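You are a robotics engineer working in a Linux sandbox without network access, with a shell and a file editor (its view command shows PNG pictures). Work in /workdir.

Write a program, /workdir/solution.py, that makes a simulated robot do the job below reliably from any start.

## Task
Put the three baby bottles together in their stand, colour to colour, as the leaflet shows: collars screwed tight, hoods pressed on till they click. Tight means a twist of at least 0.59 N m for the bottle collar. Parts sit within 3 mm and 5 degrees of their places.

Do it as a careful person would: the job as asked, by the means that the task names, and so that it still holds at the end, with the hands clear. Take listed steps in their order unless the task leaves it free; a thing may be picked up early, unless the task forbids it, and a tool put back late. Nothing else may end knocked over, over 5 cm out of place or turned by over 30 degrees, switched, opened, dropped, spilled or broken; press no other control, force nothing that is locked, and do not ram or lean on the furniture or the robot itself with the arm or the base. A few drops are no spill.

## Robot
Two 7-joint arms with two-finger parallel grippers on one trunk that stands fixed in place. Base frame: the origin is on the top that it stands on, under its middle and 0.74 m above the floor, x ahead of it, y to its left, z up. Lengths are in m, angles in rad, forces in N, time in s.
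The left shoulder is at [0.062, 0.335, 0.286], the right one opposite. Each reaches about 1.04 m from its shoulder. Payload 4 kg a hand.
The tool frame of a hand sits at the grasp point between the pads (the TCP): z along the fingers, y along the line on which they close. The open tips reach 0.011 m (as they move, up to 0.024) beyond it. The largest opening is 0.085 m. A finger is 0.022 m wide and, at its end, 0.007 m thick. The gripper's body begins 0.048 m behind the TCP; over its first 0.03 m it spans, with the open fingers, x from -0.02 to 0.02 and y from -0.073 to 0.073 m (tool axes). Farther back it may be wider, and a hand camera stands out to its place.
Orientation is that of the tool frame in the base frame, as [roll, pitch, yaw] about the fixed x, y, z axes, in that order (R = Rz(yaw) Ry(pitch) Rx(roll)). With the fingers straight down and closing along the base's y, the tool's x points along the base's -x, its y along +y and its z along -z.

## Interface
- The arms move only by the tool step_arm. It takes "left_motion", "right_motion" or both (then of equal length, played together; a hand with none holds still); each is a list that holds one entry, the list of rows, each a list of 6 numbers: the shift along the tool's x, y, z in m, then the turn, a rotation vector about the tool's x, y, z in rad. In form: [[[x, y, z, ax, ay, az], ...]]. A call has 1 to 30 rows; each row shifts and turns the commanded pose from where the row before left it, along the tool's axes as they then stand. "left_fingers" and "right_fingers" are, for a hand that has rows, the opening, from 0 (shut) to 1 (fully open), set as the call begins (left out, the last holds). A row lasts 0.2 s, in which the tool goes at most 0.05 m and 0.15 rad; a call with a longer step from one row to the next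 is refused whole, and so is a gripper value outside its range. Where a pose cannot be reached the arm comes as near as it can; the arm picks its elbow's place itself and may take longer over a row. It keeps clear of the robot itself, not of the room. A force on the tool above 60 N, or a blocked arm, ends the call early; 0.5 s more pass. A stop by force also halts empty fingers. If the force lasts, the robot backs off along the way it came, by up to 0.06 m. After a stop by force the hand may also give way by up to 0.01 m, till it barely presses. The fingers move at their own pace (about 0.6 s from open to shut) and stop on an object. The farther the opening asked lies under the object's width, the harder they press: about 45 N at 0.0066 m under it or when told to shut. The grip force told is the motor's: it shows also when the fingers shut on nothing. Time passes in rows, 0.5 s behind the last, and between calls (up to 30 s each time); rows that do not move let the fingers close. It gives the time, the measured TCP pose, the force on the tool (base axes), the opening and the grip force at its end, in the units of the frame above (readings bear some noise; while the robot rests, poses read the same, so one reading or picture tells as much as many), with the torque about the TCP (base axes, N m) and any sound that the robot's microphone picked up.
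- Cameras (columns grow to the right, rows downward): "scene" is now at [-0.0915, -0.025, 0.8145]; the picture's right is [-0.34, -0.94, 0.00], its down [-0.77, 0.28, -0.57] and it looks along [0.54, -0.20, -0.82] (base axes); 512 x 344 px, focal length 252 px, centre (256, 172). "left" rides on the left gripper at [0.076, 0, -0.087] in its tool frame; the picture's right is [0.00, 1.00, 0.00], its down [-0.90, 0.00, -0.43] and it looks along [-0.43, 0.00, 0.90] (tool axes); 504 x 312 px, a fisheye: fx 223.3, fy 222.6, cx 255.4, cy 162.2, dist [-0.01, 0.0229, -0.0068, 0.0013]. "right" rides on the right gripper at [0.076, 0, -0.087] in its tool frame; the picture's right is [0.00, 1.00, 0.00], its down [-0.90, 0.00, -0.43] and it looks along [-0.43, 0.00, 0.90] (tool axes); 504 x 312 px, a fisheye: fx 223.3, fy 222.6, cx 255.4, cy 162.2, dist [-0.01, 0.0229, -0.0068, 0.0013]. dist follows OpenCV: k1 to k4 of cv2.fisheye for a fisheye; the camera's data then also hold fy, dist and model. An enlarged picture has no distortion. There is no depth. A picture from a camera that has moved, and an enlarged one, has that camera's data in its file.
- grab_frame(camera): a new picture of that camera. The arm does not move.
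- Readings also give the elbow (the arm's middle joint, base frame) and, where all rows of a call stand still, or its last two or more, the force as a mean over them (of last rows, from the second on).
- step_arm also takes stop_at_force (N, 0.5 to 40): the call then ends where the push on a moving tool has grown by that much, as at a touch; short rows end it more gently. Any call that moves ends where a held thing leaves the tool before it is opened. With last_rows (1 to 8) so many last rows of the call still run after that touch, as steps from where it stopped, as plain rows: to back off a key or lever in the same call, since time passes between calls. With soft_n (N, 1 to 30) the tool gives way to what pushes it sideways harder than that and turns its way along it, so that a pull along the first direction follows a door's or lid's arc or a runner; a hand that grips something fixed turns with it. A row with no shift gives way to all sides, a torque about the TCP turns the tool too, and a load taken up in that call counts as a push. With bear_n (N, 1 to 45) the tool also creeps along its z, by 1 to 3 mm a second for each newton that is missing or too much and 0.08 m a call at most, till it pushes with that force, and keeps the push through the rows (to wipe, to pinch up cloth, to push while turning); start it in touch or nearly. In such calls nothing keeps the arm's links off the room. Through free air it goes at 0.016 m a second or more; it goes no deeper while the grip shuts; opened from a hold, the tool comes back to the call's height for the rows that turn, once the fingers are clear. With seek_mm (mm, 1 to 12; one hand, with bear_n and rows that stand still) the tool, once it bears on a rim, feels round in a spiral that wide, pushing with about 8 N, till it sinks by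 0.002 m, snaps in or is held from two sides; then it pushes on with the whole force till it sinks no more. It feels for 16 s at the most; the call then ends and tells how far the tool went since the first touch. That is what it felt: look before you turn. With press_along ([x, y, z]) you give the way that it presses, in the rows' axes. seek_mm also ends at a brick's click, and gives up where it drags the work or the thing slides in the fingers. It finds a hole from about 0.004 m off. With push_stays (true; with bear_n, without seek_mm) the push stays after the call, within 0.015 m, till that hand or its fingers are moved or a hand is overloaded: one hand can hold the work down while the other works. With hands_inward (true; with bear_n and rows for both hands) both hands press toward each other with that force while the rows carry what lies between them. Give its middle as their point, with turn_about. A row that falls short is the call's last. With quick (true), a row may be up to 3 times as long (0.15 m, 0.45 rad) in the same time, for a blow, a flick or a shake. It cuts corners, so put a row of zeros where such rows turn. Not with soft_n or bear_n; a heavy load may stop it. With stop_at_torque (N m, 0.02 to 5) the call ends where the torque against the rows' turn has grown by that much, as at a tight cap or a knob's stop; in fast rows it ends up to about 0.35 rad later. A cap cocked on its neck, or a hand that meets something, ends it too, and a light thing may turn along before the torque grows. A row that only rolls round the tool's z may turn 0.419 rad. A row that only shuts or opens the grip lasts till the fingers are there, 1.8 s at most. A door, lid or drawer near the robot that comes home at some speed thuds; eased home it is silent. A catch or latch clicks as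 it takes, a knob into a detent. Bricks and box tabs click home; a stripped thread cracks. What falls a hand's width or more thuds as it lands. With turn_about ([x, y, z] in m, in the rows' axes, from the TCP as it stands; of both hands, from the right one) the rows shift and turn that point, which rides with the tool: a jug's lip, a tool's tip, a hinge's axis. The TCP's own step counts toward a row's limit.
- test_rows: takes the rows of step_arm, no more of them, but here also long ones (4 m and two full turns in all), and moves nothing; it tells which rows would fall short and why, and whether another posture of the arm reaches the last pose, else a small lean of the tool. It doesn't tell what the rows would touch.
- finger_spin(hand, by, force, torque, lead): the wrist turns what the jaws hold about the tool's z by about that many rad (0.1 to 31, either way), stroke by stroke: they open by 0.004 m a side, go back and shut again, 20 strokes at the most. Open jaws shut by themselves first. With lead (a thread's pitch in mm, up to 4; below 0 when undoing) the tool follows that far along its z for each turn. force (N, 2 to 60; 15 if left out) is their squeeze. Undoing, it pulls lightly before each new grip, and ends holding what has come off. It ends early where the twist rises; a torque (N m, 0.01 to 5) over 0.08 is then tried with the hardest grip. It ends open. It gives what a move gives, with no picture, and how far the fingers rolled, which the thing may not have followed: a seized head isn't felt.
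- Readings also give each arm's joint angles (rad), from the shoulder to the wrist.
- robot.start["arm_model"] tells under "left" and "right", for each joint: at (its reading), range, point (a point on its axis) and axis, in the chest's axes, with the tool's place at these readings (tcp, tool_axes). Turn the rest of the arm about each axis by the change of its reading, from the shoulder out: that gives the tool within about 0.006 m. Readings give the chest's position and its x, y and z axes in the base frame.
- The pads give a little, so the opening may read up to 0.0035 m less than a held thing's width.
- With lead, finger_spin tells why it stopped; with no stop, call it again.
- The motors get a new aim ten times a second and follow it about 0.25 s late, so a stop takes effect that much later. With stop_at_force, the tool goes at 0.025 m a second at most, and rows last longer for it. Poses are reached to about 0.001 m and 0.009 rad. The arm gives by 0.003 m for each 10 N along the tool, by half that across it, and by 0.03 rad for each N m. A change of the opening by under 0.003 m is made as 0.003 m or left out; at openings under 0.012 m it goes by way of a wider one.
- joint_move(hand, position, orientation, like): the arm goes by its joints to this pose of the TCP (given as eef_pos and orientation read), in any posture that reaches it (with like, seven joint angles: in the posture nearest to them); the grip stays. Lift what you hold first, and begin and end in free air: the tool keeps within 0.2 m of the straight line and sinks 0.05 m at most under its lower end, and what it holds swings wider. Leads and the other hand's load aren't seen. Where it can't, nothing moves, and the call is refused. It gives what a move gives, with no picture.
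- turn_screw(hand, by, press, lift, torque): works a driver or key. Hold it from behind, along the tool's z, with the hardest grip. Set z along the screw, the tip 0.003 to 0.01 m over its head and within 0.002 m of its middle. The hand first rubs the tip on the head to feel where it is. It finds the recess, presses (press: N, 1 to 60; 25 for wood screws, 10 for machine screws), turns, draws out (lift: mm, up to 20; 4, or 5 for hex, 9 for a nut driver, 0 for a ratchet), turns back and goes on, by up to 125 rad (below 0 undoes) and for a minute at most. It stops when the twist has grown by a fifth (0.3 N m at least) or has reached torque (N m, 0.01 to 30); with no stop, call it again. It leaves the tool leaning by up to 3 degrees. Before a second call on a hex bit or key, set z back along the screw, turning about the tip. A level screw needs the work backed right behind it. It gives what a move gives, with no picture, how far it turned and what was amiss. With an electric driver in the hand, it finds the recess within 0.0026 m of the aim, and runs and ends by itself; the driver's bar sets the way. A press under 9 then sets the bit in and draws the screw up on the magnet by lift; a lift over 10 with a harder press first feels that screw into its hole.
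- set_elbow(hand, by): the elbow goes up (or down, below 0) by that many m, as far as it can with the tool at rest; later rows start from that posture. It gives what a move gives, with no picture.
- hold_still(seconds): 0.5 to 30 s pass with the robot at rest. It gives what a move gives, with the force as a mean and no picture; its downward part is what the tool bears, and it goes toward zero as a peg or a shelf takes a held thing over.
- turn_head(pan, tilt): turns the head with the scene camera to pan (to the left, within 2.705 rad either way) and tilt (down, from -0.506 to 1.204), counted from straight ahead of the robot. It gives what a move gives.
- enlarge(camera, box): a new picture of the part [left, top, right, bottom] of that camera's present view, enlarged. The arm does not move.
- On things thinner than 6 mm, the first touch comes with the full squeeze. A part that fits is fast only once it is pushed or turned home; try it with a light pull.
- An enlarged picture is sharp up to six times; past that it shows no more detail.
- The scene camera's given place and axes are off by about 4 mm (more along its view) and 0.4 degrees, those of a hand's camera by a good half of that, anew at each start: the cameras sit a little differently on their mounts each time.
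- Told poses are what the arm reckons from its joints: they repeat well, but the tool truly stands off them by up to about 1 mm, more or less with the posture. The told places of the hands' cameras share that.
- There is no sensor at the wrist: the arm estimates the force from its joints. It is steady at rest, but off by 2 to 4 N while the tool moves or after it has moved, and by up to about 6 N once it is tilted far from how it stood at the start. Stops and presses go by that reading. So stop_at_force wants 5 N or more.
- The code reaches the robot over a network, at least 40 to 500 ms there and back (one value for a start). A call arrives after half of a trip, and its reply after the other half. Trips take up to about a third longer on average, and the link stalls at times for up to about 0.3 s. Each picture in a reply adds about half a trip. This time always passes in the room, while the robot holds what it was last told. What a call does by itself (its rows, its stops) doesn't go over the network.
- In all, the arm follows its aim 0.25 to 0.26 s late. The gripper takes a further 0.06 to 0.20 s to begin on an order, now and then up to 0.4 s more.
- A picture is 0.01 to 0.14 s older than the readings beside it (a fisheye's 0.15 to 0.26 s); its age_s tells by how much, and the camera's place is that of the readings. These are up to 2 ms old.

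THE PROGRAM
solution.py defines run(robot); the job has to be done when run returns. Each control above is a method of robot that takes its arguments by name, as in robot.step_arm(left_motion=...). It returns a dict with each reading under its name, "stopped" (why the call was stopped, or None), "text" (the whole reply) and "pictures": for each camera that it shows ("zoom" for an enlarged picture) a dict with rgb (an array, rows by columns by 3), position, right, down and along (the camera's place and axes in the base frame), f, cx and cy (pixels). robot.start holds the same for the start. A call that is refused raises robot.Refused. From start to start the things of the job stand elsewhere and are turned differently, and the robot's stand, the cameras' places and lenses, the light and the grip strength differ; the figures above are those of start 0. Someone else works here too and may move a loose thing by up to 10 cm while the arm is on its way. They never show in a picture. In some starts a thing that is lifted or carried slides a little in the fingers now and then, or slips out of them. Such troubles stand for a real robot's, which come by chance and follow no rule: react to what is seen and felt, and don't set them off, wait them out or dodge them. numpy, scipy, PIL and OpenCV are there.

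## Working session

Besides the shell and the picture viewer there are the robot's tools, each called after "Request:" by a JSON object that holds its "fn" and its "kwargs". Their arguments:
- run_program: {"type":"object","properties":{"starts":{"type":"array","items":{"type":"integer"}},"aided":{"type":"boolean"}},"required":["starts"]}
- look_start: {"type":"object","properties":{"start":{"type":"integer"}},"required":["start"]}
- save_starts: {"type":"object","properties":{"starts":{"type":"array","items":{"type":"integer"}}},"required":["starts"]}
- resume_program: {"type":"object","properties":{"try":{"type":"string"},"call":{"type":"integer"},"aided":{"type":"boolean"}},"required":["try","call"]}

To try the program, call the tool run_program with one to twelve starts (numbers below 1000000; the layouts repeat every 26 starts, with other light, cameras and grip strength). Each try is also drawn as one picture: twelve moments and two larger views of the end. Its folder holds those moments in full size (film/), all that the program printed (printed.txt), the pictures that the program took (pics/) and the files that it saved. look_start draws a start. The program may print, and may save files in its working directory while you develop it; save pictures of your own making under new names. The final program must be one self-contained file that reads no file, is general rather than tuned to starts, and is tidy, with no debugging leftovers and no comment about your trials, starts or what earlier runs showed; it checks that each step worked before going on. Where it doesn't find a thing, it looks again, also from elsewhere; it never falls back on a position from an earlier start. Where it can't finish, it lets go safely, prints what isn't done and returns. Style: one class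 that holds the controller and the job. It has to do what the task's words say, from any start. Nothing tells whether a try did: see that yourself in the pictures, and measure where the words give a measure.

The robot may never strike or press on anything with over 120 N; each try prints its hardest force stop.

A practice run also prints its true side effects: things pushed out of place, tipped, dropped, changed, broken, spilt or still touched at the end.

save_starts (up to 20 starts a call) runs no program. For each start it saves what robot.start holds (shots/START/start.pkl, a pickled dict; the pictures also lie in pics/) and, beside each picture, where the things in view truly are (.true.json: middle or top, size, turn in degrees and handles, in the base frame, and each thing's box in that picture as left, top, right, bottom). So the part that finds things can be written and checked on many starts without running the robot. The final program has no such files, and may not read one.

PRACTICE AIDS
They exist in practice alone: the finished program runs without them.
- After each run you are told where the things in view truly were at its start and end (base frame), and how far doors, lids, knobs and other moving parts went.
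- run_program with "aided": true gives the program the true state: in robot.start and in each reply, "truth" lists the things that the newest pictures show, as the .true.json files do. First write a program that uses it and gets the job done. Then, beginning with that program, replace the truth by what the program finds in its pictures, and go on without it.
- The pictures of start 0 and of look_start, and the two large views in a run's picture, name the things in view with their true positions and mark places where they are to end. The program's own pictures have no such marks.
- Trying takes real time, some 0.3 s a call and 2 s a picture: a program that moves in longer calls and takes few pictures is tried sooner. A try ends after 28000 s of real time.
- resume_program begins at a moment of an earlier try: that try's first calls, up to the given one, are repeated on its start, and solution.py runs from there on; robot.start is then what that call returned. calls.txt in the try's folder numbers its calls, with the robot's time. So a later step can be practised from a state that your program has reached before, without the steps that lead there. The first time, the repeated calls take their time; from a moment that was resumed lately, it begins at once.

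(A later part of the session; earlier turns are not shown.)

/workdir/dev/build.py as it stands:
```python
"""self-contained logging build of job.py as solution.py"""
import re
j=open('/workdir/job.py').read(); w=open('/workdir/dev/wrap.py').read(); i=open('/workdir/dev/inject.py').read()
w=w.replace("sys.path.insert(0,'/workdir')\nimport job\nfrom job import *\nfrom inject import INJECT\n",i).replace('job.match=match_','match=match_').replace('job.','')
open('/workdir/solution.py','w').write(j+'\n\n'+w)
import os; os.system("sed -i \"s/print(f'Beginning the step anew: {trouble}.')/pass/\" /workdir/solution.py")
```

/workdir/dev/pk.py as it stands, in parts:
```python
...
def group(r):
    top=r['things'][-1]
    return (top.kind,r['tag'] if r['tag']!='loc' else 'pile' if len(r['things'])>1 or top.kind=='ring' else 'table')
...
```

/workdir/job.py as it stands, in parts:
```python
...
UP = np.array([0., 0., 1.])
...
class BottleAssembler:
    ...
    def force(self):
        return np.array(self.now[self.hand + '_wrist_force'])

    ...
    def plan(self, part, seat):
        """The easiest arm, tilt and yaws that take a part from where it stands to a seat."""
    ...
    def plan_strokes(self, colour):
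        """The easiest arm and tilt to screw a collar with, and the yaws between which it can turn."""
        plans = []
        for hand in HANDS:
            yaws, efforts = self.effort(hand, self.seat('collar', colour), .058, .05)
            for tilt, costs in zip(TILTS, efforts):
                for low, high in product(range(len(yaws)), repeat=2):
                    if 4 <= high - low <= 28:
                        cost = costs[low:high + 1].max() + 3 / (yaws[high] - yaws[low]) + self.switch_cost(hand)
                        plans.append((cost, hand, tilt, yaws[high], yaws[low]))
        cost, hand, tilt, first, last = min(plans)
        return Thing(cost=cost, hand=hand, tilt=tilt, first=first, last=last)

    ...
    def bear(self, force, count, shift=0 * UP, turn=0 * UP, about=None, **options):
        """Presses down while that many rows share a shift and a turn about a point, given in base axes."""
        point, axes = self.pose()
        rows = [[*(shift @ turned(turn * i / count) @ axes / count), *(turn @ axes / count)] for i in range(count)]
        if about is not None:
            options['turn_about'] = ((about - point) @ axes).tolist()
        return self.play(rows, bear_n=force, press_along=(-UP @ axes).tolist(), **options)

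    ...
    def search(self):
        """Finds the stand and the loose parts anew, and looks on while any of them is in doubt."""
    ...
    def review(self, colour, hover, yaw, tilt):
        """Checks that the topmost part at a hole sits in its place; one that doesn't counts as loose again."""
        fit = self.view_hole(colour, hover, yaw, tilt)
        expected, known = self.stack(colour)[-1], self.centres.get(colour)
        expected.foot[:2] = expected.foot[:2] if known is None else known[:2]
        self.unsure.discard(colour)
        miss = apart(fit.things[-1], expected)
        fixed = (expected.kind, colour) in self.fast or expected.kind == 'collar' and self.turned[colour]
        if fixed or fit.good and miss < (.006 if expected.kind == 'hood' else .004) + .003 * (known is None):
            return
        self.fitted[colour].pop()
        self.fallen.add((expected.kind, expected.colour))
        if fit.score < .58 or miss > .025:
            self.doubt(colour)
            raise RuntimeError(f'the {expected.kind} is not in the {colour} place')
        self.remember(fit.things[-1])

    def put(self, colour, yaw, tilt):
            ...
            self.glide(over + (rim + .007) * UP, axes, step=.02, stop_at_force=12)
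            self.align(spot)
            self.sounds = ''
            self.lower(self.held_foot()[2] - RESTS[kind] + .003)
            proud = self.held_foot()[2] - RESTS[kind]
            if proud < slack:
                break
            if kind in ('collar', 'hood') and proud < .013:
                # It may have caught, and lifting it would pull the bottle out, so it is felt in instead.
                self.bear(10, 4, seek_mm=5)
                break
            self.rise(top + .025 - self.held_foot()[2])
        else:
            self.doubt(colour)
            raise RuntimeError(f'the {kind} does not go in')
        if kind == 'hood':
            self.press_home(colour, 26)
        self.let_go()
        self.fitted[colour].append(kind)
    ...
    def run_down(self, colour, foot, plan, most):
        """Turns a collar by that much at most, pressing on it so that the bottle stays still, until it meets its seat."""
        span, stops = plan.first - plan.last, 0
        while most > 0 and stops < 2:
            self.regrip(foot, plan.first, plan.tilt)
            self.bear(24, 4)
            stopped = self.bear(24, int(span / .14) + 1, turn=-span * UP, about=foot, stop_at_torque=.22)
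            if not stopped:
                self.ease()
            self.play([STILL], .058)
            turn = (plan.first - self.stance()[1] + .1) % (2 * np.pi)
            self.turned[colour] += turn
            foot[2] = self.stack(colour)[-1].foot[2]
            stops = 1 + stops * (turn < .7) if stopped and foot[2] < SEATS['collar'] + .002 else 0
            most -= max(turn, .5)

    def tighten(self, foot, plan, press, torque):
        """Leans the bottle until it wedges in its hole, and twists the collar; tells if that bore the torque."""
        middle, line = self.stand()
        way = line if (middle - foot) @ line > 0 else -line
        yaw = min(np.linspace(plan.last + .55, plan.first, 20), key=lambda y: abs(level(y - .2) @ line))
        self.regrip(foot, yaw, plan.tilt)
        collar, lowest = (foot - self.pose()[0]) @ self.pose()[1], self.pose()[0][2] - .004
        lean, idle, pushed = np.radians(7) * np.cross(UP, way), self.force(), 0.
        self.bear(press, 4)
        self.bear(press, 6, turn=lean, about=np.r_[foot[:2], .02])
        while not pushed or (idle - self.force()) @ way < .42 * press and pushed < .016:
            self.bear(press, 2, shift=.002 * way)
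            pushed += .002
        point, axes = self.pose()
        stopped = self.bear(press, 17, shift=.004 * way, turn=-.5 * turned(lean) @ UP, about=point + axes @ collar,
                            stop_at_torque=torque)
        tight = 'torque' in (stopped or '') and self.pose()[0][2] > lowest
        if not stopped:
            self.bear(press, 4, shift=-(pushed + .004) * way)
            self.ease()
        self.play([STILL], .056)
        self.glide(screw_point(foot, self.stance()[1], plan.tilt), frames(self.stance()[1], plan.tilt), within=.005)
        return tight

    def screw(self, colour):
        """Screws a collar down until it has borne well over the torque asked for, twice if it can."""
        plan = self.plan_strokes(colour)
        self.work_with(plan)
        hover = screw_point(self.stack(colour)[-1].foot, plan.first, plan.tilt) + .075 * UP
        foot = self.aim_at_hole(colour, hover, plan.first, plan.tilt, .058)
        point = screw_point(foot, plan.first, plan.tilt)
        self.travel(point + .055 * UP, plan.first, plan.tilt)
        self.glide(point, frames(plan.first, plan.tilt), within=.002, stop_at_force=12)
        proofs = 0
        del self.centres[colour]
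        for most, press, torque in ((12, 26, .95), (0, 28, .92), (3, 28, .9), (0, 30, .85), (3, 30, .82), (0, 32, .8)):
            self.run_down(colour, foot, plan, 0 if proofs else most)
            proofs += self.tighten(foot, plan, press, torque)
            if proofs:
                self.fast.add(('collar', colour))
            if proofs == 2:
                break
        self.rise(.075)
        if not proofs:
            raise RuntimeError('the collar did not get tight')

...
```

```bash
cd /workdir && cat runs/053_start634/printed.txt; grep -n "== screw\|== tighten\|tight \|recover" runs/053_start634/log.txt; echo; awk '/== screw/{c++} c==3' runs/053_start634/log.txt | grep -v REL | cut -c1-170 | sed -n 1,110p
```

```text
All three bottles are put together.
real 1687s ['++', '++', '-+----']
192:== screw green
230:== tighten 26 tilt 0.00
239:  tight True
242:== tighten 28 tilt 0.00
251:  tight True
282:== screw blue
333:== tighten 26 tilt 0.14
346:  tight True
349:== tighten 28 tilt 0.14
363:  tight True
391:== screw pink
451:== tighten 26 tilt 0.42
470:  tight False
473:== tighten 28 tilt 0.42
489:  tight True
492:== tighten 28 tilt 0.42
508:  tight False
511:== tighten 30 tilt 0.42
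530:  tight False
533:== tighten 30 tilt 0.42
552:  tight False
555:== tighten 32 tilt 0.42
574:  tight False

== screw pink
  #343 sr8 fing=58 p(800.5 -134.2 200.9) y0.97 t0.42 F(-1 1 -2) T(-0.07 -0.57 -0.08) w59.6 g0
  FIT47@344 loc p collar(804 -129) s0.94 v1.00 err(0.4 0.3) dz0.0 tilt0 e0.83
  TRUE stand(724 -147) y-168 t0 z0.0; bottle(804 -129) y67 t0 z0.006; teat(804 -129) y163 t0 z0.109; collar(804 -129) y152 t0 z0.109;
  #345 sr3  p(800.6 -133.7 181.1) y0.96 t0.42 F(-3 0 -3) T(-0.12 -0.78 -0.10) w59.6 g0
  #346 sr4 forc=12 p(800.6 -133.9 125.3) y0.96 t0.42 F(-2 0 -2) T(-0.17 -0.52 0.05) w59.6 g0
  #347 sr13  p(800.6 -133.9 125.4) y0.96 t0.42 F(-2 0 -2) T(-0.16 -0.52 0.05) w59.6 g0
  #348 sr2 fing=30 p(800.5 -134.1 125.2) y0.97 t0.42 F(-2 -0 -2) T(-0.24 -0.37 -0.06) w47.3 g39
  #349 sr4 bear=24 p(802.5 -133.7 125.1) y0.97 t0.44 F(-11 -3 19) T(-0.01 -0.35 0.11) w47.3 g39
  #350 sr10 bear=24 torq=0.22 p(801.3 -126.9 124.1) y-0.43 t0.46 F(-9 -3 24) T(-0.35 -0.54 0.16) w47.3 g38
  #351 sr4 bear=5 p(800.8 -127.1 124.1) y-0.43 t0.45 F(-1 -1 6) T(-0.05 -0.82 0.15) w47.3 g39
  #352 sr1 fing=58 p(800.7 -126.5 124.3) y-0.43 t0.45 F(-2 -0 -2) T(-0.07 -0.59 0.17) w57.5 g0
  #353 sr13  p(798.0 -136.4 116.0) y0.97 t0.41 F(-2 1 -2) T(-0.21 -0.43 -0.06) w57.5 g0
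  #354 sr3  p(800.6 -133.4 124.7) y0.96 t0.42 F(-2 0 -4) T(-0.17 -0.69 -0.14) w57.5 g0
  #355 sr2 fing=30 p(800.6 -133.4 124.8) y0.96 t0.42 F(-2 0 -4) T(-0.12 -0.69 -0.13) w47.7 g39
  #356 sr4 bear=24 p(802.2 -133.8 124.4) y0.97 t0.44 F(-11 -2 20) T(0.02 -0.24 -0.09) w47.7 g38
  #357 sr10 bear=24 torq=0.22 p(800.6 -126.5 123.3) y-0.43 t0.46 F(-11 -4 25) T(-0.40 -0.55 0.21) w47.7 g39
  #358 sr4 bear=5 p(800.5 -126.9 123.4) y-0.43 t0.46 F(-2 -1 6) T(-0.19 -0.90 0.21) w47.7 g39
  #359 sr1 fing=58 p(800.4 -126.8 123.4) y-0.43 t0.46 F(-2 -1 -2) T(-0.03 -0.58 0.13) w58.4 g0
  #360 sr13  p(797.2 -135.0 114.9) y0.96 t0.41 F(-2 1 -2) T(-0.15 -0.42 -0.16) w58.4 g0
  #361 sr3  p(801.6 -133.2 124.0) y0.96 t0.42 F(-2 1 -2) T(-0.06 -0.52 -0.13) w58.4 g0
  #362 sr2 fing=30 p(801.7 -133.2 124.1) y0.96 t0.42 F(-2 1 -2) T(-0.07 -0.51 -0.14) w46.8 g38
  #363 sr4 bear=24 p(802.3 -133.4 123.6) y0.97 t0.43 F(-9 -2 19) T(0.00 0.06 -0.10) w46.8 g39
  #364 sr10 bear=24 torq=0.22 p(801.4 -126.5 123.0) y-0.43 t0.45 F(-10 -4 25) T(-0.14 -0.40 0.07) w46.8 g39
  #365 sr4 bear=5 p(801.5 -126.7 123.1) y-0.43 t0.45 F(-3 -2 7) T(0.08 -0.78 0.11) w46.8 g39
  #366 sr1 fing=58 p(801.4 -126.7 123.0) y-0.43 t0.45 F(-3 -2 -2) T(0.22 -0.45 0.27) w58.4 g0
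  #367 sr13  p(797.7 -135.5 115.0) y0.97 t0.42 F(-2 1 -2) T(-0.18 -0.38 -0.12) w58.4 g0
  #368 sr3  p(800.9 -133.0 123.4) y0.96 t0.42 F(-1 -0 -3) T(-0.08 -0.47 0.10) w58.4 g0
  #369 sr2 fing=30 p(800.9 -133.1 123.7) y0.96 t0.42 F(-1 -0 -3) T(-0.02 -0.47 0.09) w47.3 g39
  #370 sr4 bear=24 p(802.3 -133.1 123.1) y0.97 t0.43 F(-9 -3 19) T(0.13 -0.17 0.03) w47.3 g39
  #371 sr10 bear=24 torq=0.22 p(801.5 -126.4 122.0) y-0.43 t0.46 F(-11 -2 25) T(-0.33 -0.71 -0.02) w47.3 g39
  #372 sr4 bear=5 p(801.0 -126.7 122.1) y-0.43 t0.45 F(-1 -0 6) T(-0.11 -1.00 0.08) w47.3 g39
  #373 sr1 fing=58 p(800.7 -126.7 122.2) y-0.43 t0.45 F(-3 -0 -1) T(-0.16 -0.59 -0.02) w58.0 g0
  #374 sr13  p(798.4 -135.5 114.2) y0.97 t0.41 F(-4 1 -1) T(-0.33 -0.69 -0.06) w58.0 g0
  #375 sr3  p(800.4 -133.6 122.9) y0.97 t0.42 F(-1 -0 -3) T(0.00 -0.53 -0.15) w58.0 g0
  #376 sr2 fing=30 p(800.4 -133.6 122.9) y0.97 t0.42 F(-1 -0 -3) T(0.01 -0.59 -0.15) w47.7 g39
  #377 sr4 bear=24 p(802.2 -133.6 122.3) y0.97 t0.43 F(-10 -4 19) T(0.08 -0.21 0.04) w47.7 g38
  #378 sr10 bear=24 torq=0.22 p(800.9 -126.7 121.5) y-0.43 t0.45 F(-10 -2 24) T(-0.59 -0.83 -0.03) w47.7 g38
  #379 sr4 bear=5 p(800.4 -126.6 121.4) y-0.43 t0.45 F(-3 -0 6) T(-0.33 -0.82 -0.09) w47.7 g39
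  #380 sr1 fing=58 p(800.5 -126.2 121.3) y-0.43 t0.45 F(-2 0 -3) T(-0.11 -0.65 0.03) w58.4 g0
  #381 sr13  p(797.5 -135.9 113.1) y0.97 t0.41 F(-1 -0 -2) T(-0.11 -0.39 0.14) w58.4 g0
  #382 sr3  p(801.6 -132.8 121.4) y0.96 t0.42 F(-3 -0 -3) T(-0.05 -0.78 -0.32) w58.4 g0
  #383 sr3  p(800.6 -134.2 120.9) y0.97 t0.42 F(-1 1 -3) T(-0.09 -0.62 -0.06) w58.4 g0
  #384 sr2 fing=30 p(800.9 -134.1 121.8) y0.97 t0.42 F(-2 2 -1) T(-0.25 -0.64 -0.09) w46.8 g39
  #385 sr4 bear=24 p(801.7 -134.2 121.4) y0.97 t0.43 F(-8 -2 20) T(-0.02 -0.12 0.05) w46.8 g38
  #386 sr10 bear=24 torq=0.22 p(800.0 -126.2 120.5) y-0.43 t0.45 F(-9 -1 24) T(-0.37 -0.55 -0.17) w46.8 g39
  #387 sr4 bear=5 p(800.1 -126.2 120.6) y-0.43 t0.45 F(-2 1 6) T(-0.07 -0.87 -0.05) w46.8 g39
  #388 sr1 fing=58 p(799.8 -126.0 120.4) y-0.43 t0.45 F(-3 1 -1) T(-0.17 -0.70 -0.03) w58.4 g0
  #389 sr13  p(798.3 -135.7 114.2) y0.97 t0.41 F(-1 1 -3) T(-0.07 -0.49 -0.04) w58.4 g0
  #390 sr3  p(800.2 -133.2 120.5) y0.97 t0.42 F(-2 1 -3) T(-0.28 -0.46 -0.07) w58.4 g0
  #391 sr2 fing=30 p(800.3 -133.2 120.7) y0.97 t0.42 F(-1 1 -2) T(-0.23 -0.50 -0.02) w47.3 g39
  #392 sr4 bear=24 p(802.6 -133.2 120.5) y0.97 t0.43 F(-10 -1 20) T(-0.05 -0.04 -0.09) w47.3 g39
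  #393 sr10 bear=24 torq=0.22 p(800.4 -127.9 119.4) y-0.13 t0.45 F(-4 -0 0) T(-0.21 -0.58 -0.03) w47.3 g39 stopped in row 9 (right hand): the torque grew by the amount as
  #394 sr1 fing=58 p(800.3 -127.8 118.5) y-0.13 t0.45 F(-3 1 -2) T(-0.15 -0.63 -0.04) w58.0 g0
  #395 sr13  p(801.0 -134.1 120.0) y0.97 t0.42 F(-1 -0 -4) T(0.04 -0.62 0.05) w58.0 g0
  #396 sr2 fing=30 p(801.0 -134.1 120.3) y0.97 t0.42 F(-1 -0 -3) T(0.10 -0.61 0.08) w46.8 g39
  #397 sr4 bear=24 p(802.6 -134.0 120.3) y0.97 t0.44 F(-11 -4 20) T(0.29 -0.49 0.19) w46.8 g39
  #398 sr10 bear=24 torq=0.22 p(802.6 -133.1 120.6) y0.79 t0.44 F(-3 1 0) T(-0.51 -0.55 -0.07) w46.8 g39 stopped in row 3 (right hand): the torque grew by the amount aske
  #399 sr1 fing=58 p(802.7 -131.9 120.0) y0.79 t0.44 F(-2 1 -2) T(-0.24 -0.54 -0.13) w57.5 g0
== tighten 26 tilt 0.42
  #401 sr13  p(800.5 -133.9 119.7) y0.97 t0.42 F(-2 -0 -1) T(0.04 -0.64 0.07) w57.5 g0
  #402 sr2 fing=30 p(800.5 -134.0 119.9) y0.97 t0.42 F(-2 -1 -1) T(0.01 -0.63 0.04) w47.3 g38
  #403 sr4 bear=26 p(802.7 -133.7 119.4) y0.97 t0.44 F(-8 -3 20) T(0.00 -0.34 0.13) w47.3 g38
  #404 sr6 bear=26 p(796.5 -134.1 118.1) y0.96 t0.53 F(-2 0 24) T(0.18 -0.05 -0.15) w47.3 g39
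  #405 sr2 bear=26 p(795.0 -133.5 118.2) y0.96 t0.54 F(-1 -0 24) T(0.62 -0.46 0.14) w47.3 g39
  #406 sr2 bear=26 p(794.4 -134.4 118.4) y0.96 t0.55 F(2 0 25) T(0.50 -0.45 0.04) w47.3 g39
  #407 sr2 bear=26 p(793.9 -134.6 118.5) y0.96 t0.55 F(3 0 25) T(0.60 -0.54 0.19) w47.3 g39
  #408 sr2 bear=26 p(792.8 -135.1 118.5) y0.96 t0.55 F(7 1 24) T(0.52 -0.68 0.10) w47.3 g39
  #409 sr2 bear=26 p(792.5 -135.3 118.7) y0.96 t0.55 F(-1 -1 -1) T(0.09 -0.51 0.16) w47.3 g39 stopped in row 2 (right hand): the arm was blocked; the commanded pose is no
  #410 sr2 bear=26 p(792.4 -134.9 118.5) y0.96 t0.56 F(-2 -1 12) T(0.19 -0.25 0.10) w47.3 g40
  #411 sr2 bear=26 p(792.9 -134.3 118.3) y0.95 t0.57 F(-2 0 21) T(0.38 -0.19 0.10) w47.3 g39
  #412 sr2 bear=26 p(792.8 -134.3 118.1) y0.95 t0.58 F(-0 1 23) T(0.39 -0.22 0.03) w47.3 g39
  #413 sr17 bear=26 torq=0.95 p(792.4 -132.8 116.9) y0.46 t0.64 F(4 1 27) T(-0.29 -0.79 0.37) w46.8 g39
  #414 sr4 bear=26 p(801.8 -129.0 116.3) y0.45 t0.61 F(-17 -3 30) T(0.13 -0.58 -0.21) w46.8 g39
  #415 sr4 bear=5 p(802.2 -128.3 116.4) y0.45 t0.60 F(-4 0 8) T(0.01 -1.04 0.03) w46.8 g38
  #416 sr1 fing=56 p(802.1 -128.4 116.2) y0.45 t0.60 F(-3 1 -2) T(-0.28 -0.65 -0.09) w56.5 g0
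  #417 sr4  p(797.0 -133.3 111.1) y0.46 t0.40 F(-2 1 -2) T(-0.09 -0.61 -0.09) w56.5 g0
  #418 sr3  p(798.5 -131.3 119.6) y0.45 t0.42 F(-1 1 -2) T(-0.15 -0.48 -0.09) w56.5 g0
  tight False
== tighten 28 tilt 0.42
  #421 sr13  p(801.4 -134.2 119.9) y0.97 t0.42 F(-2 0 -3) T(-0.04 -0.47 0.16) w56.5 g0
  #422 sr2 fing=30 p(801.3 -134.6 120.1) y0.97 t0.42 F(-1 -0 -3) T(-0.03 -0.52 -0.02) w46.4 g38
  #423 sr4 bear=28 p(802.4 -134.2 119.8) y0.97 t0.43 F(-11 -4 21) T(0.11 -0.21 0.17) w46.4 g39
  #424 sr6 bear=28 p(796.9 -133.5 118.2) y0.96 t0.53 F(-0 1 24) T(0.30 -0.14 0.11) w46.8 g39
  #425 sr2 bear=28 p(796.5 -133.6 118.3) y0.96 t0.54 F(-0 1 27) T(0.36 -0.06 0.05) w46.8 g39
  #426 sr2 bear=28 p(795.5 -134.1 118.0) y0.96 t0.55 F(1 2 26) T(0.50 -0.28 0.00) w46.8 g39
  #427 sr2 bear=28 p(795.0 -134.1 118.2) y0.96 t0.55 F(-0 2 -1) T(-0.21 -0.39 0.06) w46.8 g39 stopped in row 2 (right hand): the arm was blocked; the commanded pose is no
  #428 sr2 bear=28 p(794.8 -134.6 118.3) y0.96 t0.55 F(-2 -0 12) T(-0.07 -0.12 0.26) w46.8 g39
  #429 sr2 bear=28 p(795.6 -133.2 117.9) y0.95 t0.57 F(-2 -0 21) T(-0.08 -0.09 0.09) w46.8 g39
  #430 sr2 bear=28 p(795.1 -133.2 117.9) y0.95 t0.58 F(-1 0 25) T(0.17 -0.11 -0.06) w46.8 g39
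  #431 sr2 bear=28 p(794.7 -133.5 117.8) y0.95 t0.58 F(-1 2 27) T(0.17 -0.24 -0.05) w46.8 g39
  #432 sr2 bear=28 p(793.8 -133.8 117.8) y0.95 t0.59 F(3 3 26) T(0.26 -0.48 -0.22) w46.8 g39
  #433 sr17 bear=28 torq=0.92 p(792.7 -132.4 117.7) y0.59 t0.62 F(-1 0 0) T(-0.03 -0.45 0.04) w46.8 g39 stopped in row 15 (right hand): the torque grew by the amount aske
  #434 sr1 fing=56 p(792.3 -132.6 116.0) y0.58 t0.62 F(-2 1 -2) T(-0.25 -0.62 -0.10) w56.5 g0
  #435 sr4  p(799.4 -132.2 120.0) y0.58 t0.42 F(-2 0 -2) T(-0.23 -0.61 -0.28) w56.5 g0
  tight True
== tighten 28 tilt 0.42
  #438 sr13  p(801.0 -133.7 120.3) y0.97 t0.42 F(-1 1 -3) T(-0.08 -0.42 -0.09) w56.5 g0
  #439 sr2 fing=30 p(801.0 -133.8 120.7) y0.97 t0.42 F(-2 0 -2) T(-0.09 -0.41 -0.07) w47.3 g39
  #440 sr4 bear=28 p(802.3 -133.6 120.2) y0.97 t0.44 F(-9 -2 21) T(0.21 -0.15 -0.11) w47.3 g38
  #441 sr6 bear=28 p(797.9 -133.9 118.4) y0.96 t0.54 F(-2 3 25) T(0.28 -0.46 -0.10) w47.7 g39
  #442 sr2 bear=28 p(796.7 -134.2 118.5) y0.96 t0.54 F(1 4 25) T(0.49 -0.70 -0.12) w47.7 g38
  #443 sr2 bear=28 p(796.3 -134.6 118.7) y0.96 t0.54 F(-2 2 -1) T(-0.19 -0.52 -0.27) w47.7 g39 stopped in row 2 (right hand): the arm was blocked; the commanded pose is n
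  #444 sr2 bear=28 p(797.4 -133.8 118.4) y0.96 t0.56 F(-3 1 11) T(0.03 -0.38 0.05) w47.7 g38
  #445 sr2 bear=28 p(797.6 -133.4 118.3) y0.96 t0.57 F(-3 1 20) T(0.42 -0.53 -0.01) w47.7 g39
  #446 sr2 bear=28 p(797.4 -133.3 118.2) y0.95 t0.58 F(-3 1 25) T(0.39 -0.51 -0.05) w47.7 g39
  #447 sr2 bear=28 p(796.1 -133.8 118.1) y0.95 t0.59 F(-2 1 26) T(0.49 -0.58 -0.10) w47.7 g39
  #448 sr2 bear=28 p(795.8 -134.3 118.1) y0.95 t0.59 F(1 3 26) T(0.44 -0.51 -0.06) w47.7 g39
  #449 sr2 bear=28 p(795.3 -134.4 118.2) y0.95 t0.59 F(2 2 27) T(0.61 -0.72 -0.13) w47.7 g38
  #450 sr17 bear=28 torq=0.9 p(791.7 -133.0 118.0) y0.46 t0.63 F(-3 1 0) T(-0.15 -0.85 -0.17) w47.7 g38 stopped in row 17 (right hand): the arm was blocked; the commanded
```

```bash
cd /workdir && cat > dev/t_blk.py <<'E'
import glob,re,sys,numpy as np
rows=[]
for d in sorted(glob.glob('runs/0[3-5]*')):
    try: L=open(d+'/log.txt').read().split('\n')
    except: continue
    i=0
    while i<len(L):
        if L[i].startswith('== tighten'):
            j=i
            while j<len(L) and not L[j].startswith('  tight ') and not L[j].startswith('== recover'): j+=1
            seg=L[i:j+1]; calls=[l for l in seg if l.startswith('  #')]
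            try:
                p=np.array(re.search(r'p\(([^)]*)\)',calls[1]).group(1).split(),float); hand=calls[1].split()[1][1]
                sh=np.array([62,335*(1 if hand=='l' else -1)])
                tw=[l for l in calls if 'torq=' in l][0]
                k=calls.index(tw)
                F0=np.array(re.search(r'F\(([^)]*)\)',calls[1]).group(1).split(),float)
                Fp=np.array(re.search(r'F\(([^)]*)\)',calls[k-1]).group(1).split(),float)
                nsh=sum(' s%s2 bear'%hand in l for l in calls)
                r=p[:2]-sh; pl=np.array(re.search(r'p\(([^)]*)\)',calls[k-1]).group(1).split(),float); way=(pl-p)[:2]; way/=np.linalg.norm(way)
                rows.append((d[5:],int(L[i].split()[2]),float(L[i].split()[-1]),np.linalg.norm(r),way@r/np.linalg.norm(r),nsh,np.linalg.norm((Fp-F0)[:2]),sum('blocked' in l for l in calls),'True' in L[j]))
            except Exception as e: pass
            i=j
        i+=1
print(len(rows),'ok',sum(r[-1] for r in rows))
for r in rows:
    if r[-2] or not r[-1] or r[3]>680: print('%s P%d t%.2f r%.0f out%.2f n%d lat%.0f blk%d %s'%r)
E
python dev/t_blk.py | cut -c1-90 | head -120; grep -h "blocked" runs/053_start634/log.txt | head -2 | cut -c90-400; grep -n "blocked" runs/053_start634/calls.txt | head -3
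```

```text
568 ok 406
030_start201 P26 t0.00 r398 out-0.72 n5 lat12 blk0 False
030_start201 P28 t0.00 r270 out0.64 n3 lat14 blk0 False
030_start203 P26 t0.00 r407 out-0.82 n4 lat14 blk0 False
030_start204 P28 t0.00 r555 out0.96 n1 lat13 blk0 False
031_start104 P28 t0.00 r670 out-0.95 n6 lat12 blk0 False
031_start106 P28 t0.00 r391 out0.45 n4 lat14 blk0 False
031_start108 P28 t0.00 r490 out1.00 n1 lat12 blk0 False
031_start243 P28 t0.00 r414 out0.96 n2 lat13 blk0 False
031_start245 P28 t0.00 r352 out-0.90 n6 lat11 blk0 False
031_start245 P26 t0.00 r266 out0.92 n3 lat11 blk0 False
031_start245 P28 t0.00 r267 out0.93 n5 lat13 blk0 False
031_start245 P28 t0.00 r267 out0.94 n3 lat13 blk0 False
031_start249 P26 t0.00 r515 out-0.81 n4 lat12 blk0 False
031_start251 P26 t0.00 r518 out-0.95 n6 lat13 blk0 False
031_start251 P28 t0.00 r518 out-0.94 n7 lat12 blk0 False
031_start251 P28 t0.00 r517 out-0.91 n7 lat13 blk0 False
031_start251 P28 t0.00 r436 out0.94 n1 lat13 blk0 False
031_start251 P26 t0.00 r362 out0.93 n1 lat16 blk0 False
031_start252 P28 t0.00 r374 out0.92 n1 lat13 blk0 False
032_start201 P26 t0.00 r402 out-0.71 n5 lat12 blk0 False
032_start201 P28 t0.00 r401 out-0.72 n6 lat14 blk0 False
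032_start201 P28 t0.00 r402 out-0.74 n7 lat13 blk0 False
032_start201 P28 t0.00 r275 out0.65 n2 lat13 blk0 False
032_start202 P26 t0.00 r441 out0.79 n2 lat12 blk0 False
032_start202 P28 t0.00 r440 out0.84 n1 lat14 blk0 False
032_start202 P28 t0.00 r572 out-0.79 n6 lat11 blk0 False
033_start313 P28 t0.00 r319 out-0.73 n5 lat15 blk0 False
033_start315 P28 t0.00 r627 out-0.97 n7 lat13 blk0 False
033_start317 P28 t0.00 r337 out0.91 n3 lat12 blk0 False
033_start318 P26 t0.00 r404 out0.93 n2 lat14 blk0 False
033_start318 P26 t0.00 r260 out0.80 n2 lat13 blk0 False
033_start318 P28 t0.00 r259 out0.85 n2 lat12 blk0 False
033_start318 P28 t0.00 r405 out-0.86 n5 lat13 blk0 False
033_start319 P28 t-0.17 r605 out1.00 n1 lat12 blk0 False
033_start319 P26 t-0.35 r158 out-0.52 n1 lat13 blk0 False
033_start320 P26 t0.00 r672 out-0.66 n7 lat13 blk0 False
033_start320 P28 t0.00 r673 out-0.69 n8 lat13 blk0 False
033_start322 P26 t0.00 r607 out1.00 n1 lat14 blk0 False
033_start322 P26 t0.14 r689 out-1.00 n6 lat13 blk0 False
033_start322 P28 t0.14 r688 out-0.99 n7 lat14 blk0 True
033_start322 P28 t0.14 r688 out-1.00 n6 lat12 blk0 False
033_start322 P30 t0.14 r688 out-0.98 n8 lat15 blk0 True
033_start322 P26 t0.42 r761 out-1.00 n5 lat11 blk1 False
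033_start322 P28 t0.42 r761 out-0.99 n8 lat1 blk1 False
033_start322 P28 t0.42 r761 out-0.99 n8 lat0 blk1 False
033_start322 P30 t0.42 r762 out-0.96 n8 lat2 blk1 True
033_start322 P30 t0.42 r762 out-0.97 n8 lat4 blk2 False
033_start322 P32 t0.42 r761 out-1.00 n8 lat2 blk2 True
033_start326 P26 t0.00 r642 out0.87 n1 lat14 blk0 False
033_start328 P26 t0.00 r324 out-0.87 n4 lat12 blk0 False
033_start328 P28 t0.00 r322 out-0.78 n5 lat12 blk0 False
033_start328 P30 t0.00 r323 out-0.81 n7 lat14 blk0 False
033_start328 P26 t-0.17 r189 out0.66 n1 lat13 blk0 False
033_start331 P26 t0.00 r278 out0.70 n1 lat14 blk0 False
033_start331 P26 t0.00 r337 out-0.63 n3 lat13 blk0 False
033_start331 P28 t0.00 r336 out-0.57 n4 lat14 blk0 False
033_start331 P30 t0.00 r336 out-0.57 n5 lat15 blk0 False
033_start331 P26 t0.00 r398 out-0.72 n4 lat12 blk0 False
033_start331 P28 t0.00 r398 out-0.74 n6 lat15 blk0 False
033_start333 P26 t0.00 r406 out-0.91 n5 lat12 blk0 False
033_start333 P28 t0.00 r406 out-0.90 n7 lat13 blk0 False
033_start333 P30 t0.00 r405 out-0.87 n8 lat14 blk0 False
033_start333 P26 t0.00 r260 out0.88 n2 lat14 blk0 False
037_start402 P28 t0.00 r644 out0.89 n2 lat14 blk0 False
037_start403 P26 t0.00 r330 out0.87 n1 lat12 blk0 False
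038_start412 P26 t0.00 r481 out0.94 n1 lat15 blk0 False
038_start412 P26 t0.00 r634 out-0.96 n6 lat13 blk0 False
038_start412 P28 t0.00 r634 out-0.94 n6 lat14 blk0 False
038_start413 P26 t0.00 r630 out-0.74 n5 lat12 blk0 False
038_start413 P26 t0.14 r695 out-0.77 n5 lat12 blk0 True
038_start413 P28 t0.14 r695 out-0.79 n7 lat12 blk0 True
038_start414 P28 t0.00 r241 out0.54 n3 lat12 blk0 False
038_start414 P26 t0.00 r216 out0.16 n1 lat13 blk0 False
039_start521 P28 t0.00 r319 out0.89 n2 lat12 blk0 False
039_start521 P28 t0.00 r319 out0.89 n3 lat14 blk0 False
039_start521 P26 t0.00 r254 out0.80 n1 lat15 blk0 False
039_start522 P26 t0.00 r374 out0.18 n3 lat13 blk0 False
039_start522 P28 t0.00 r374 out0.22 n5 lat14 blk0 False
039_start523 P28 t0.00 r546 out-0.91 n8 lat13 blk0 False
039_start523 P28 t0.00 r546 out-0.94 n7 lat13 blk0 False
039_start523 P30 t0.00 r546 out-0.93 n8 lat12 blk0 False
039_start523 P30 t0.00 r546 out-0.92 n8 lat13 blk0 False
039_start523 P32 t0.00 r546 out-0.93 n7 lat14 blk0 False
039_start525 P28 t0.00 r342 out0.92 n1 lat12 blk0 False
039_start527 P28 t-0.52 r133 out-0.01 n2 lat14 blk0 False
039_start528 P26 t0.00 r450 out0.96 n1 lat14 blk0 False
039_start528 P28 t0.00 r450 out0.95 n1 lat16 blk0 False
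039_start528 P26 t0.00 r672 out-0.70 n8 lat12 blk0 False
039_start528 P28 t0.00 r672 out-0.67 n8 lat12 blk0 False
039_start528 P30 t0.00 r672 out-0.58 n7 lat13 blk0 False
039_start528 P26 t0.00 r600 out-0.95 n6 lat12 blk0 False
039_start528 P28 t0.00 r600 out-0.92 n6 lat12 blk0 False
039_start529 P28 t0.00 r498 out-0.93 n8 lat12 blk0 False
039_start530 P26 t0.14 r688 out-1.00 n6 lat13 blk0 True
039_start530 P28 t0.14 r688 out-0.98 n7 lat12 blk0 True
039_start530 P26 t0.42 r765 out-1.00 n8 lat1 blk1 False
039_start530 P28 t0.42 r765 out-0.89 n8 lat5 blk2 False
039_start530 P28 t0.42 r764 out-0.96 n5 lat13 blk0 True
039_start530 P30 t0.42 r764 out-0.99 n8 lat6 blk1 True
039_start531 P26 t0.00 r353 out-0.92 n4 lat12 blk0 False
039_start531 P28 t0.00 r352 out-0.88 n6 lat13 blk0 False
039_start531 P28 t0.00 r426 out-0.91 n7 lat13 blk0 False
039_start531 P26 t0.00 r266 out0.96 n2 lat12 blk0 False
040_start532 P26 t0.00 r478 out0.95 n1 lat13 blk0 False
040_start533 P26 t0.00 r264 out0.84 n2 lat13 blk0 False
040_start535 P26 t0.00 r450 out0.86 n1 lat13 blk0 False
040_start535 P26 t0.00 r521 out-0.83 n6 lat13 blk0 False
040_start537 P26 t0.00 r435 out0.96 n1 lat12 blk0 False
040_start537 P26 t0.00 r362 out0.92 n1 lat11 blk0 False
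040_start539 P28 t0.00 r335 out-0.58 n5 lat13 blk0 False
040_start539 P28 t0.00 r335 out-0.66 n4 lat14 blk0 False
040_start539 P28 t0.00 r276 out0.65 n2 lat13 blk0 False
040_start539 P26 t0.00 r397 out-0.74 n5 lat13 blk0 False
040_start539 P28 t0.00 r397 out-0.67 n5 lat11 blk0 False
040_start540 P26 t0.00 r572 out-0.76 n5 lat11 blk0 False
040_start540 P28 t0.00 r572 out-0.78 n7 lat14 blk0 False
040_start540 P28 t0.00 r573 out-0.81 n6 lat13 blk0 False
040_start540 P28 t0.00 r503 out0.94 n1 lat14 blk0 False
040_start541 P28 t0.00 r406 out-0.90 n7 lat15 blk0 False
 g39 stopped in row 2 (right hand): the arm was blocked; the commanded pose is now the measured
 g39 stopped in row 2 (right hand): the arm was blocked; the commanded pose is now the measured
```

```bash
cd /workdir && sed -n 333,363p runs/053_start634/log.txt | grep -v REL | cut -c1-150; python dev/t_blk.py | grep -v " t0.00\| t-" | cut -c1-90 | tail -60
```

```text
== tighten 26 tilt 0.14
  #294 sr13  p(726.0 -148.9 121.7) y1.25 t0.14 F(-2 1 -2) T(-0.21 -0.35 -0.14) w58.4 g0
  #295 sr2 fing=30 p(726.0 -148.9 121.9) y1.25 t0.14 F(-2 1 -2) T(-0.20 -0.33 -0.13) w47.7 g39
  #296 sr4 bear=26 p(726.7 -149.0 121.8) y1.25 t0.15 F(-8 -1 22) T(-0.21 0.20 0.10) w47.7 g39
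  #297 sr6 bear=26 p(720.4 -149.1 120.6) y1.24 t0.22 F(0 1 24) T(0.11 0.19 -0.05) w47.7 g38
  #298 sr2 bear=26 p(719.6 -149.4 120.9) y1.24 t0.22 F(1 2 26) T(0.23 0.08 -0.09) w47.7 g39
  #299 sr2 bear=26 p(719.0 -149.8 120.8) y1.24 t0.22 F(3 1 25) T(0.38 -0.10 -0.21) w47.7 g39
  #300 sr2 bear=26 p(717.9 -149.9 120.9) y1.24 t0.23 F(6 2 26) T(0.29 -0.19 -0.07) w47.7 g38
  #301 sr2 bear=26 p(717.3 -150.3 121.0) y1.24 t0.23 F(7 2 25) T(0.30 -0.27 0.02) w47.7 g38
  #302 sr2 bear=26 p(716.3 -151.0 121.1) y1.24 t0.23 F(9 3 24) T(0.26 -0.40 0.04) w47.7 g39
  #303 sr17 bear=26 torq=0.95 p(713.5 -150.8 121.3) y1.01 t0.24 F(-1 0 0) T(0.09 0.00 0.13) w47.7 g38 stopped in row 10 (right hand): the torque grew 
  #304 sr1 fing=56 p(714.0 -151.7 120.1) y1.01 t0.24 F(-0 0 -2) T(-0.14 -0.20 -0.16) w56.5 g0
  #305 sr4  p(725.4 -148.9 122.0) y1.01 t0.14 F(-1 1 -2) T(-0.27 -0.34 -0.01) w56.1 g0
  tight True
== tighten 28 tilt 0.14
  #308 sr13  p(725.8 -149.6 121.8) y1.25 t0.14 F(-2 2 -3) T(-0.32 -0.26 -0.11) w56.5 g0
  #309 sr2 fing=30 p(725.8 -149.6 122.0) y1.25 t0.14 F(-2 2 -2) T(-0.29 -0.26 -0.11) w47.3 g38
  #310 sr4 bear=28 p(726.1 -149.5 121.7) y1.25 t0.14 F(-12 -2 24) T(-0.48 0.19 -0.10) w47.3 g38
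  #311 sr6 bear=28 p(721.6 -148.8 119.4) y1.24 t0.22 F(-1 -0 25) T(0.10 -0.28 -0.01) w47.7 g39
  #312 sr2 bear=28 p(720.8 -148.8 119.5) y1.24 t0.22 F(-1 0 27) T(0.05 -0.29 -0.12) w47.7 g39
  #313 sr2 bear=28 p(719.9 -149.1 119.6) y1.24 t0.22 F(1 0 27) T(0.18 -0.47 -0.02) w47.7 g39
  #314 sr2 bear=28 p(719.3 -149.2 119.8) y1.24 t0.22 F(3 1 28) T(0.27 -0.57 0.05) w47.7 g39
  #315 sr2 bear=28 p(718.6 -149.5 119.7) y1.24 t0.23 F(6 1 27) T(0.31 -0.57 -0.07) w47.7 g39
  #316 sr2 bear=28 p(717.6 -149.8 119.8) y1.24 t0.23 F(8 2 28) T(0.21 -0.77 -0.08) w47.7 g39
  #317 sr2 bear=28 p(716.4 -149.8 119.9) y1.24 t0.23 F(11 3 26) T(0.03 -1.08 -0.05) w47.7 g40
  #318 sr17 bear=28 torq=0.92 p(710.8 -150.5 119.4) y0.82 t0.26 F(-2 0 -1) T(-0.15 -0.19 -0.17) w46.4 g39 stopped in row 17 (right hand): the torque g
  #319 sr1 fing=56 p(711.9 -150.8 117.7) y0.82 t0.26 F(-1 -1 -2) T(0.04 -0.46 -0.03) w56.1 g0
  #320 sr4  p(724.8 -148.6 122.2) y0.82 t0.14 F(-1 1 -3) T(-0.30 -0.33 0.05) w56.1 g0
  tight True
568 ok 406
033_start322 P26 t0.14 r689 out-1.00 n6 lat13 blk0 False
033_start322 P28 t0.14 r688 out-0.99 n7 lat14 blk0 True
033_start322 P28 t0.14 r688 out-1.00 n6 lat12 blk0 False
033_start322 P30 t0.14 r688 out-0.98 n8 lat15 blk0 True
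033_start322 P26 t0.42 r761 out-1.00 n5 lat11 blk1 False
033_start322 P28 t0.42 r761 out-0.99 n8 lat1 blk1 False
033_start322 P28 t0.42 r761 out-0.99 n8 lat0 blk1 False
033_start322 P30 t0.42 r762 out-0.96 n8 lat2 blk1 True
033_start322 P30 t0.42 r762 out-0.97 n8 lat4 blk2 False
033_start322 P32 t0.42 r761 out-1.00 n8 lat2 blk2 True
038_start413 P26 t0.14 r695 out-0.77 n5 lat12 blk0 True
038_start413 P28 t0.14 r695 out-0.79 n7 lat12 blk0 True
039_start530 P26 t0.14 r688 out-1.00 n6 lat13 blk0 True
039_start530 P28 t0.14 r688 out-0.98 n7 lat12 blk0 True
039_start530 P26 t0.42 r765 out-1.00 n8 lat1 blk1 False
039_start530 P28 t0.42 r765 out-0.89 n8 lat5 blk2 False
039_start530 P28 t0.42 r764 out-0.96 n5 lat13 blk0 True
039_start530 P30 t0.42 r764 out-0.99 n8 lat6 blk1 True
040_start543 P26 t0.14 r696 out-0.86 n8 lat12 blk0 False
040_start543 P28 t0.14 r696 out-0.82 n7 lat13 blk0 False
040_start543 P28 t0.14 r696 out-0.75 n8 lat11 blk0 True
040_start543 P30 t0.14 r696 out-0.80 n8 lat13 blk0 False
040_start543 P30 t0.14 r696 out-0.81 n8 lat14 blk0 True
050_start582 P26 t0.42 r766 out-1.00 n6 lat11 blk0 True
050_start582 P28 t0.42 r767 out-0.94 n8 lat4 blk2 False
050_start582 P28 t0.42 r766 out-0.99 n8 lat1 blk1 False
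050_start582 P30 t0.42 r767 out-0.96 n8 lat5 blk1 True
053_start608 P26 t0.42 r764 out-1.00 n7 lat12 blk0 True
053_start608 P28 t0.42 r762 out-0.95 n8 lat4 blk2 False
053_start608 P28 t0.42 r763 out-0.95 n8 lat5 blk2 False
053_start608 P30 t0.42 r763 out-0.97 n8 lat5 blk2 False
053_start608 P30 t0.42 r764 out-0.94 n8 lat4 blk1 True
053_start634 P26 t0.14 r690 out-1.00 n5 lat11 blk0 True
053_start634 P28 t0.14 r689 out-0.97 n6 lat13 blk0 True
053_start634 P26 t0.42 r765 out-0.97 n8 lat3 blk1 False
053_start634 P28 t0.42 r766 out-0.93 n8 lat5 blk1 True
053_start634 P28 t0.42 r766 out-0.99 n8 lat4 blk2 False
053_start634 P30 t0.42 r766 out-1.00 n8 lat2 blk2 False
053_start634 P30 t0.42 r766 out-0.97 n8 lat3 blk2 False
053_start634 P32 t0.42 r766 out-1.00 n8 lat4 blk2 False
```

```bash
cd /workdir && python - <<'E'
s=open('job.py').read()
def rep(a,b):
    global s
    assert s.count(a)==1,(a,s.count(a))
    s=s.replace(a,b)
rep("""                # It may have caught, and lifting it would pull the bottle out, so it is felt in instead.
                self.bear(10, 4, seek_mm=5)
""","""                # It may have caught, and lifting it would pull the bottle out, so it is nudged down instead.
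                self.bear(9, 5)
""")
rep("""miss < (.006 if expected.kind == 'hood' else .004) + .003 * (known is None):""",
    """miss < (.006 if expected.kind in ('collar', 'hood') else .004) + .003 * (known is None):""")
rep("""        return Thing(cost=cost, hand=hand, tilt=tilt, first=first, last=last)""",
    """        return Thing(cost=cost, hand=hand, tilt=tilt, first=first, last=last, firmest=np.inf)""")
rep("""        lean, idle, pushed = np.radians(7) * np.cross(UP, way), self.force(), 0.
""","""        lean, idle, pushed, blocked = np.radians(7) * np.cross(UP, way), self.force(), 0., None
""")
rep("""            self.bear(press, 2, shift=.002 * way)
            pushed += .002
""","""            blocked = self.bear(press, 2, shift=.002 * way) or blocked
            pushed += .002
""")
rep("""        if not stopped:
            self.bear(press, 4, shift=-(pushed + .004) * way)
""","""        if blocked or 'blocked' in (stopped or ''):
            plan.firmest = max(press - 2, 22)  # an outstretched arm gives too far under more
        if not stopped:
            self.bear(press, 4, shift=-(pushed + .004) * way)
""")
rep("""self.tighten(foot, plan, press, torque)
            if proofs:""","""self.tighten(foot, plan, min(press, plan.firmest), torque)
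            if proofs:""")
open('job.py','w').write(s)
E
awk 'length>125' job.py; python -c "import job" && cp job.py dev/job_v13.py && python dev/build.py && python -c "import ast;ast.parse(open('solution.py').read())"
```

```text
(no output)
```

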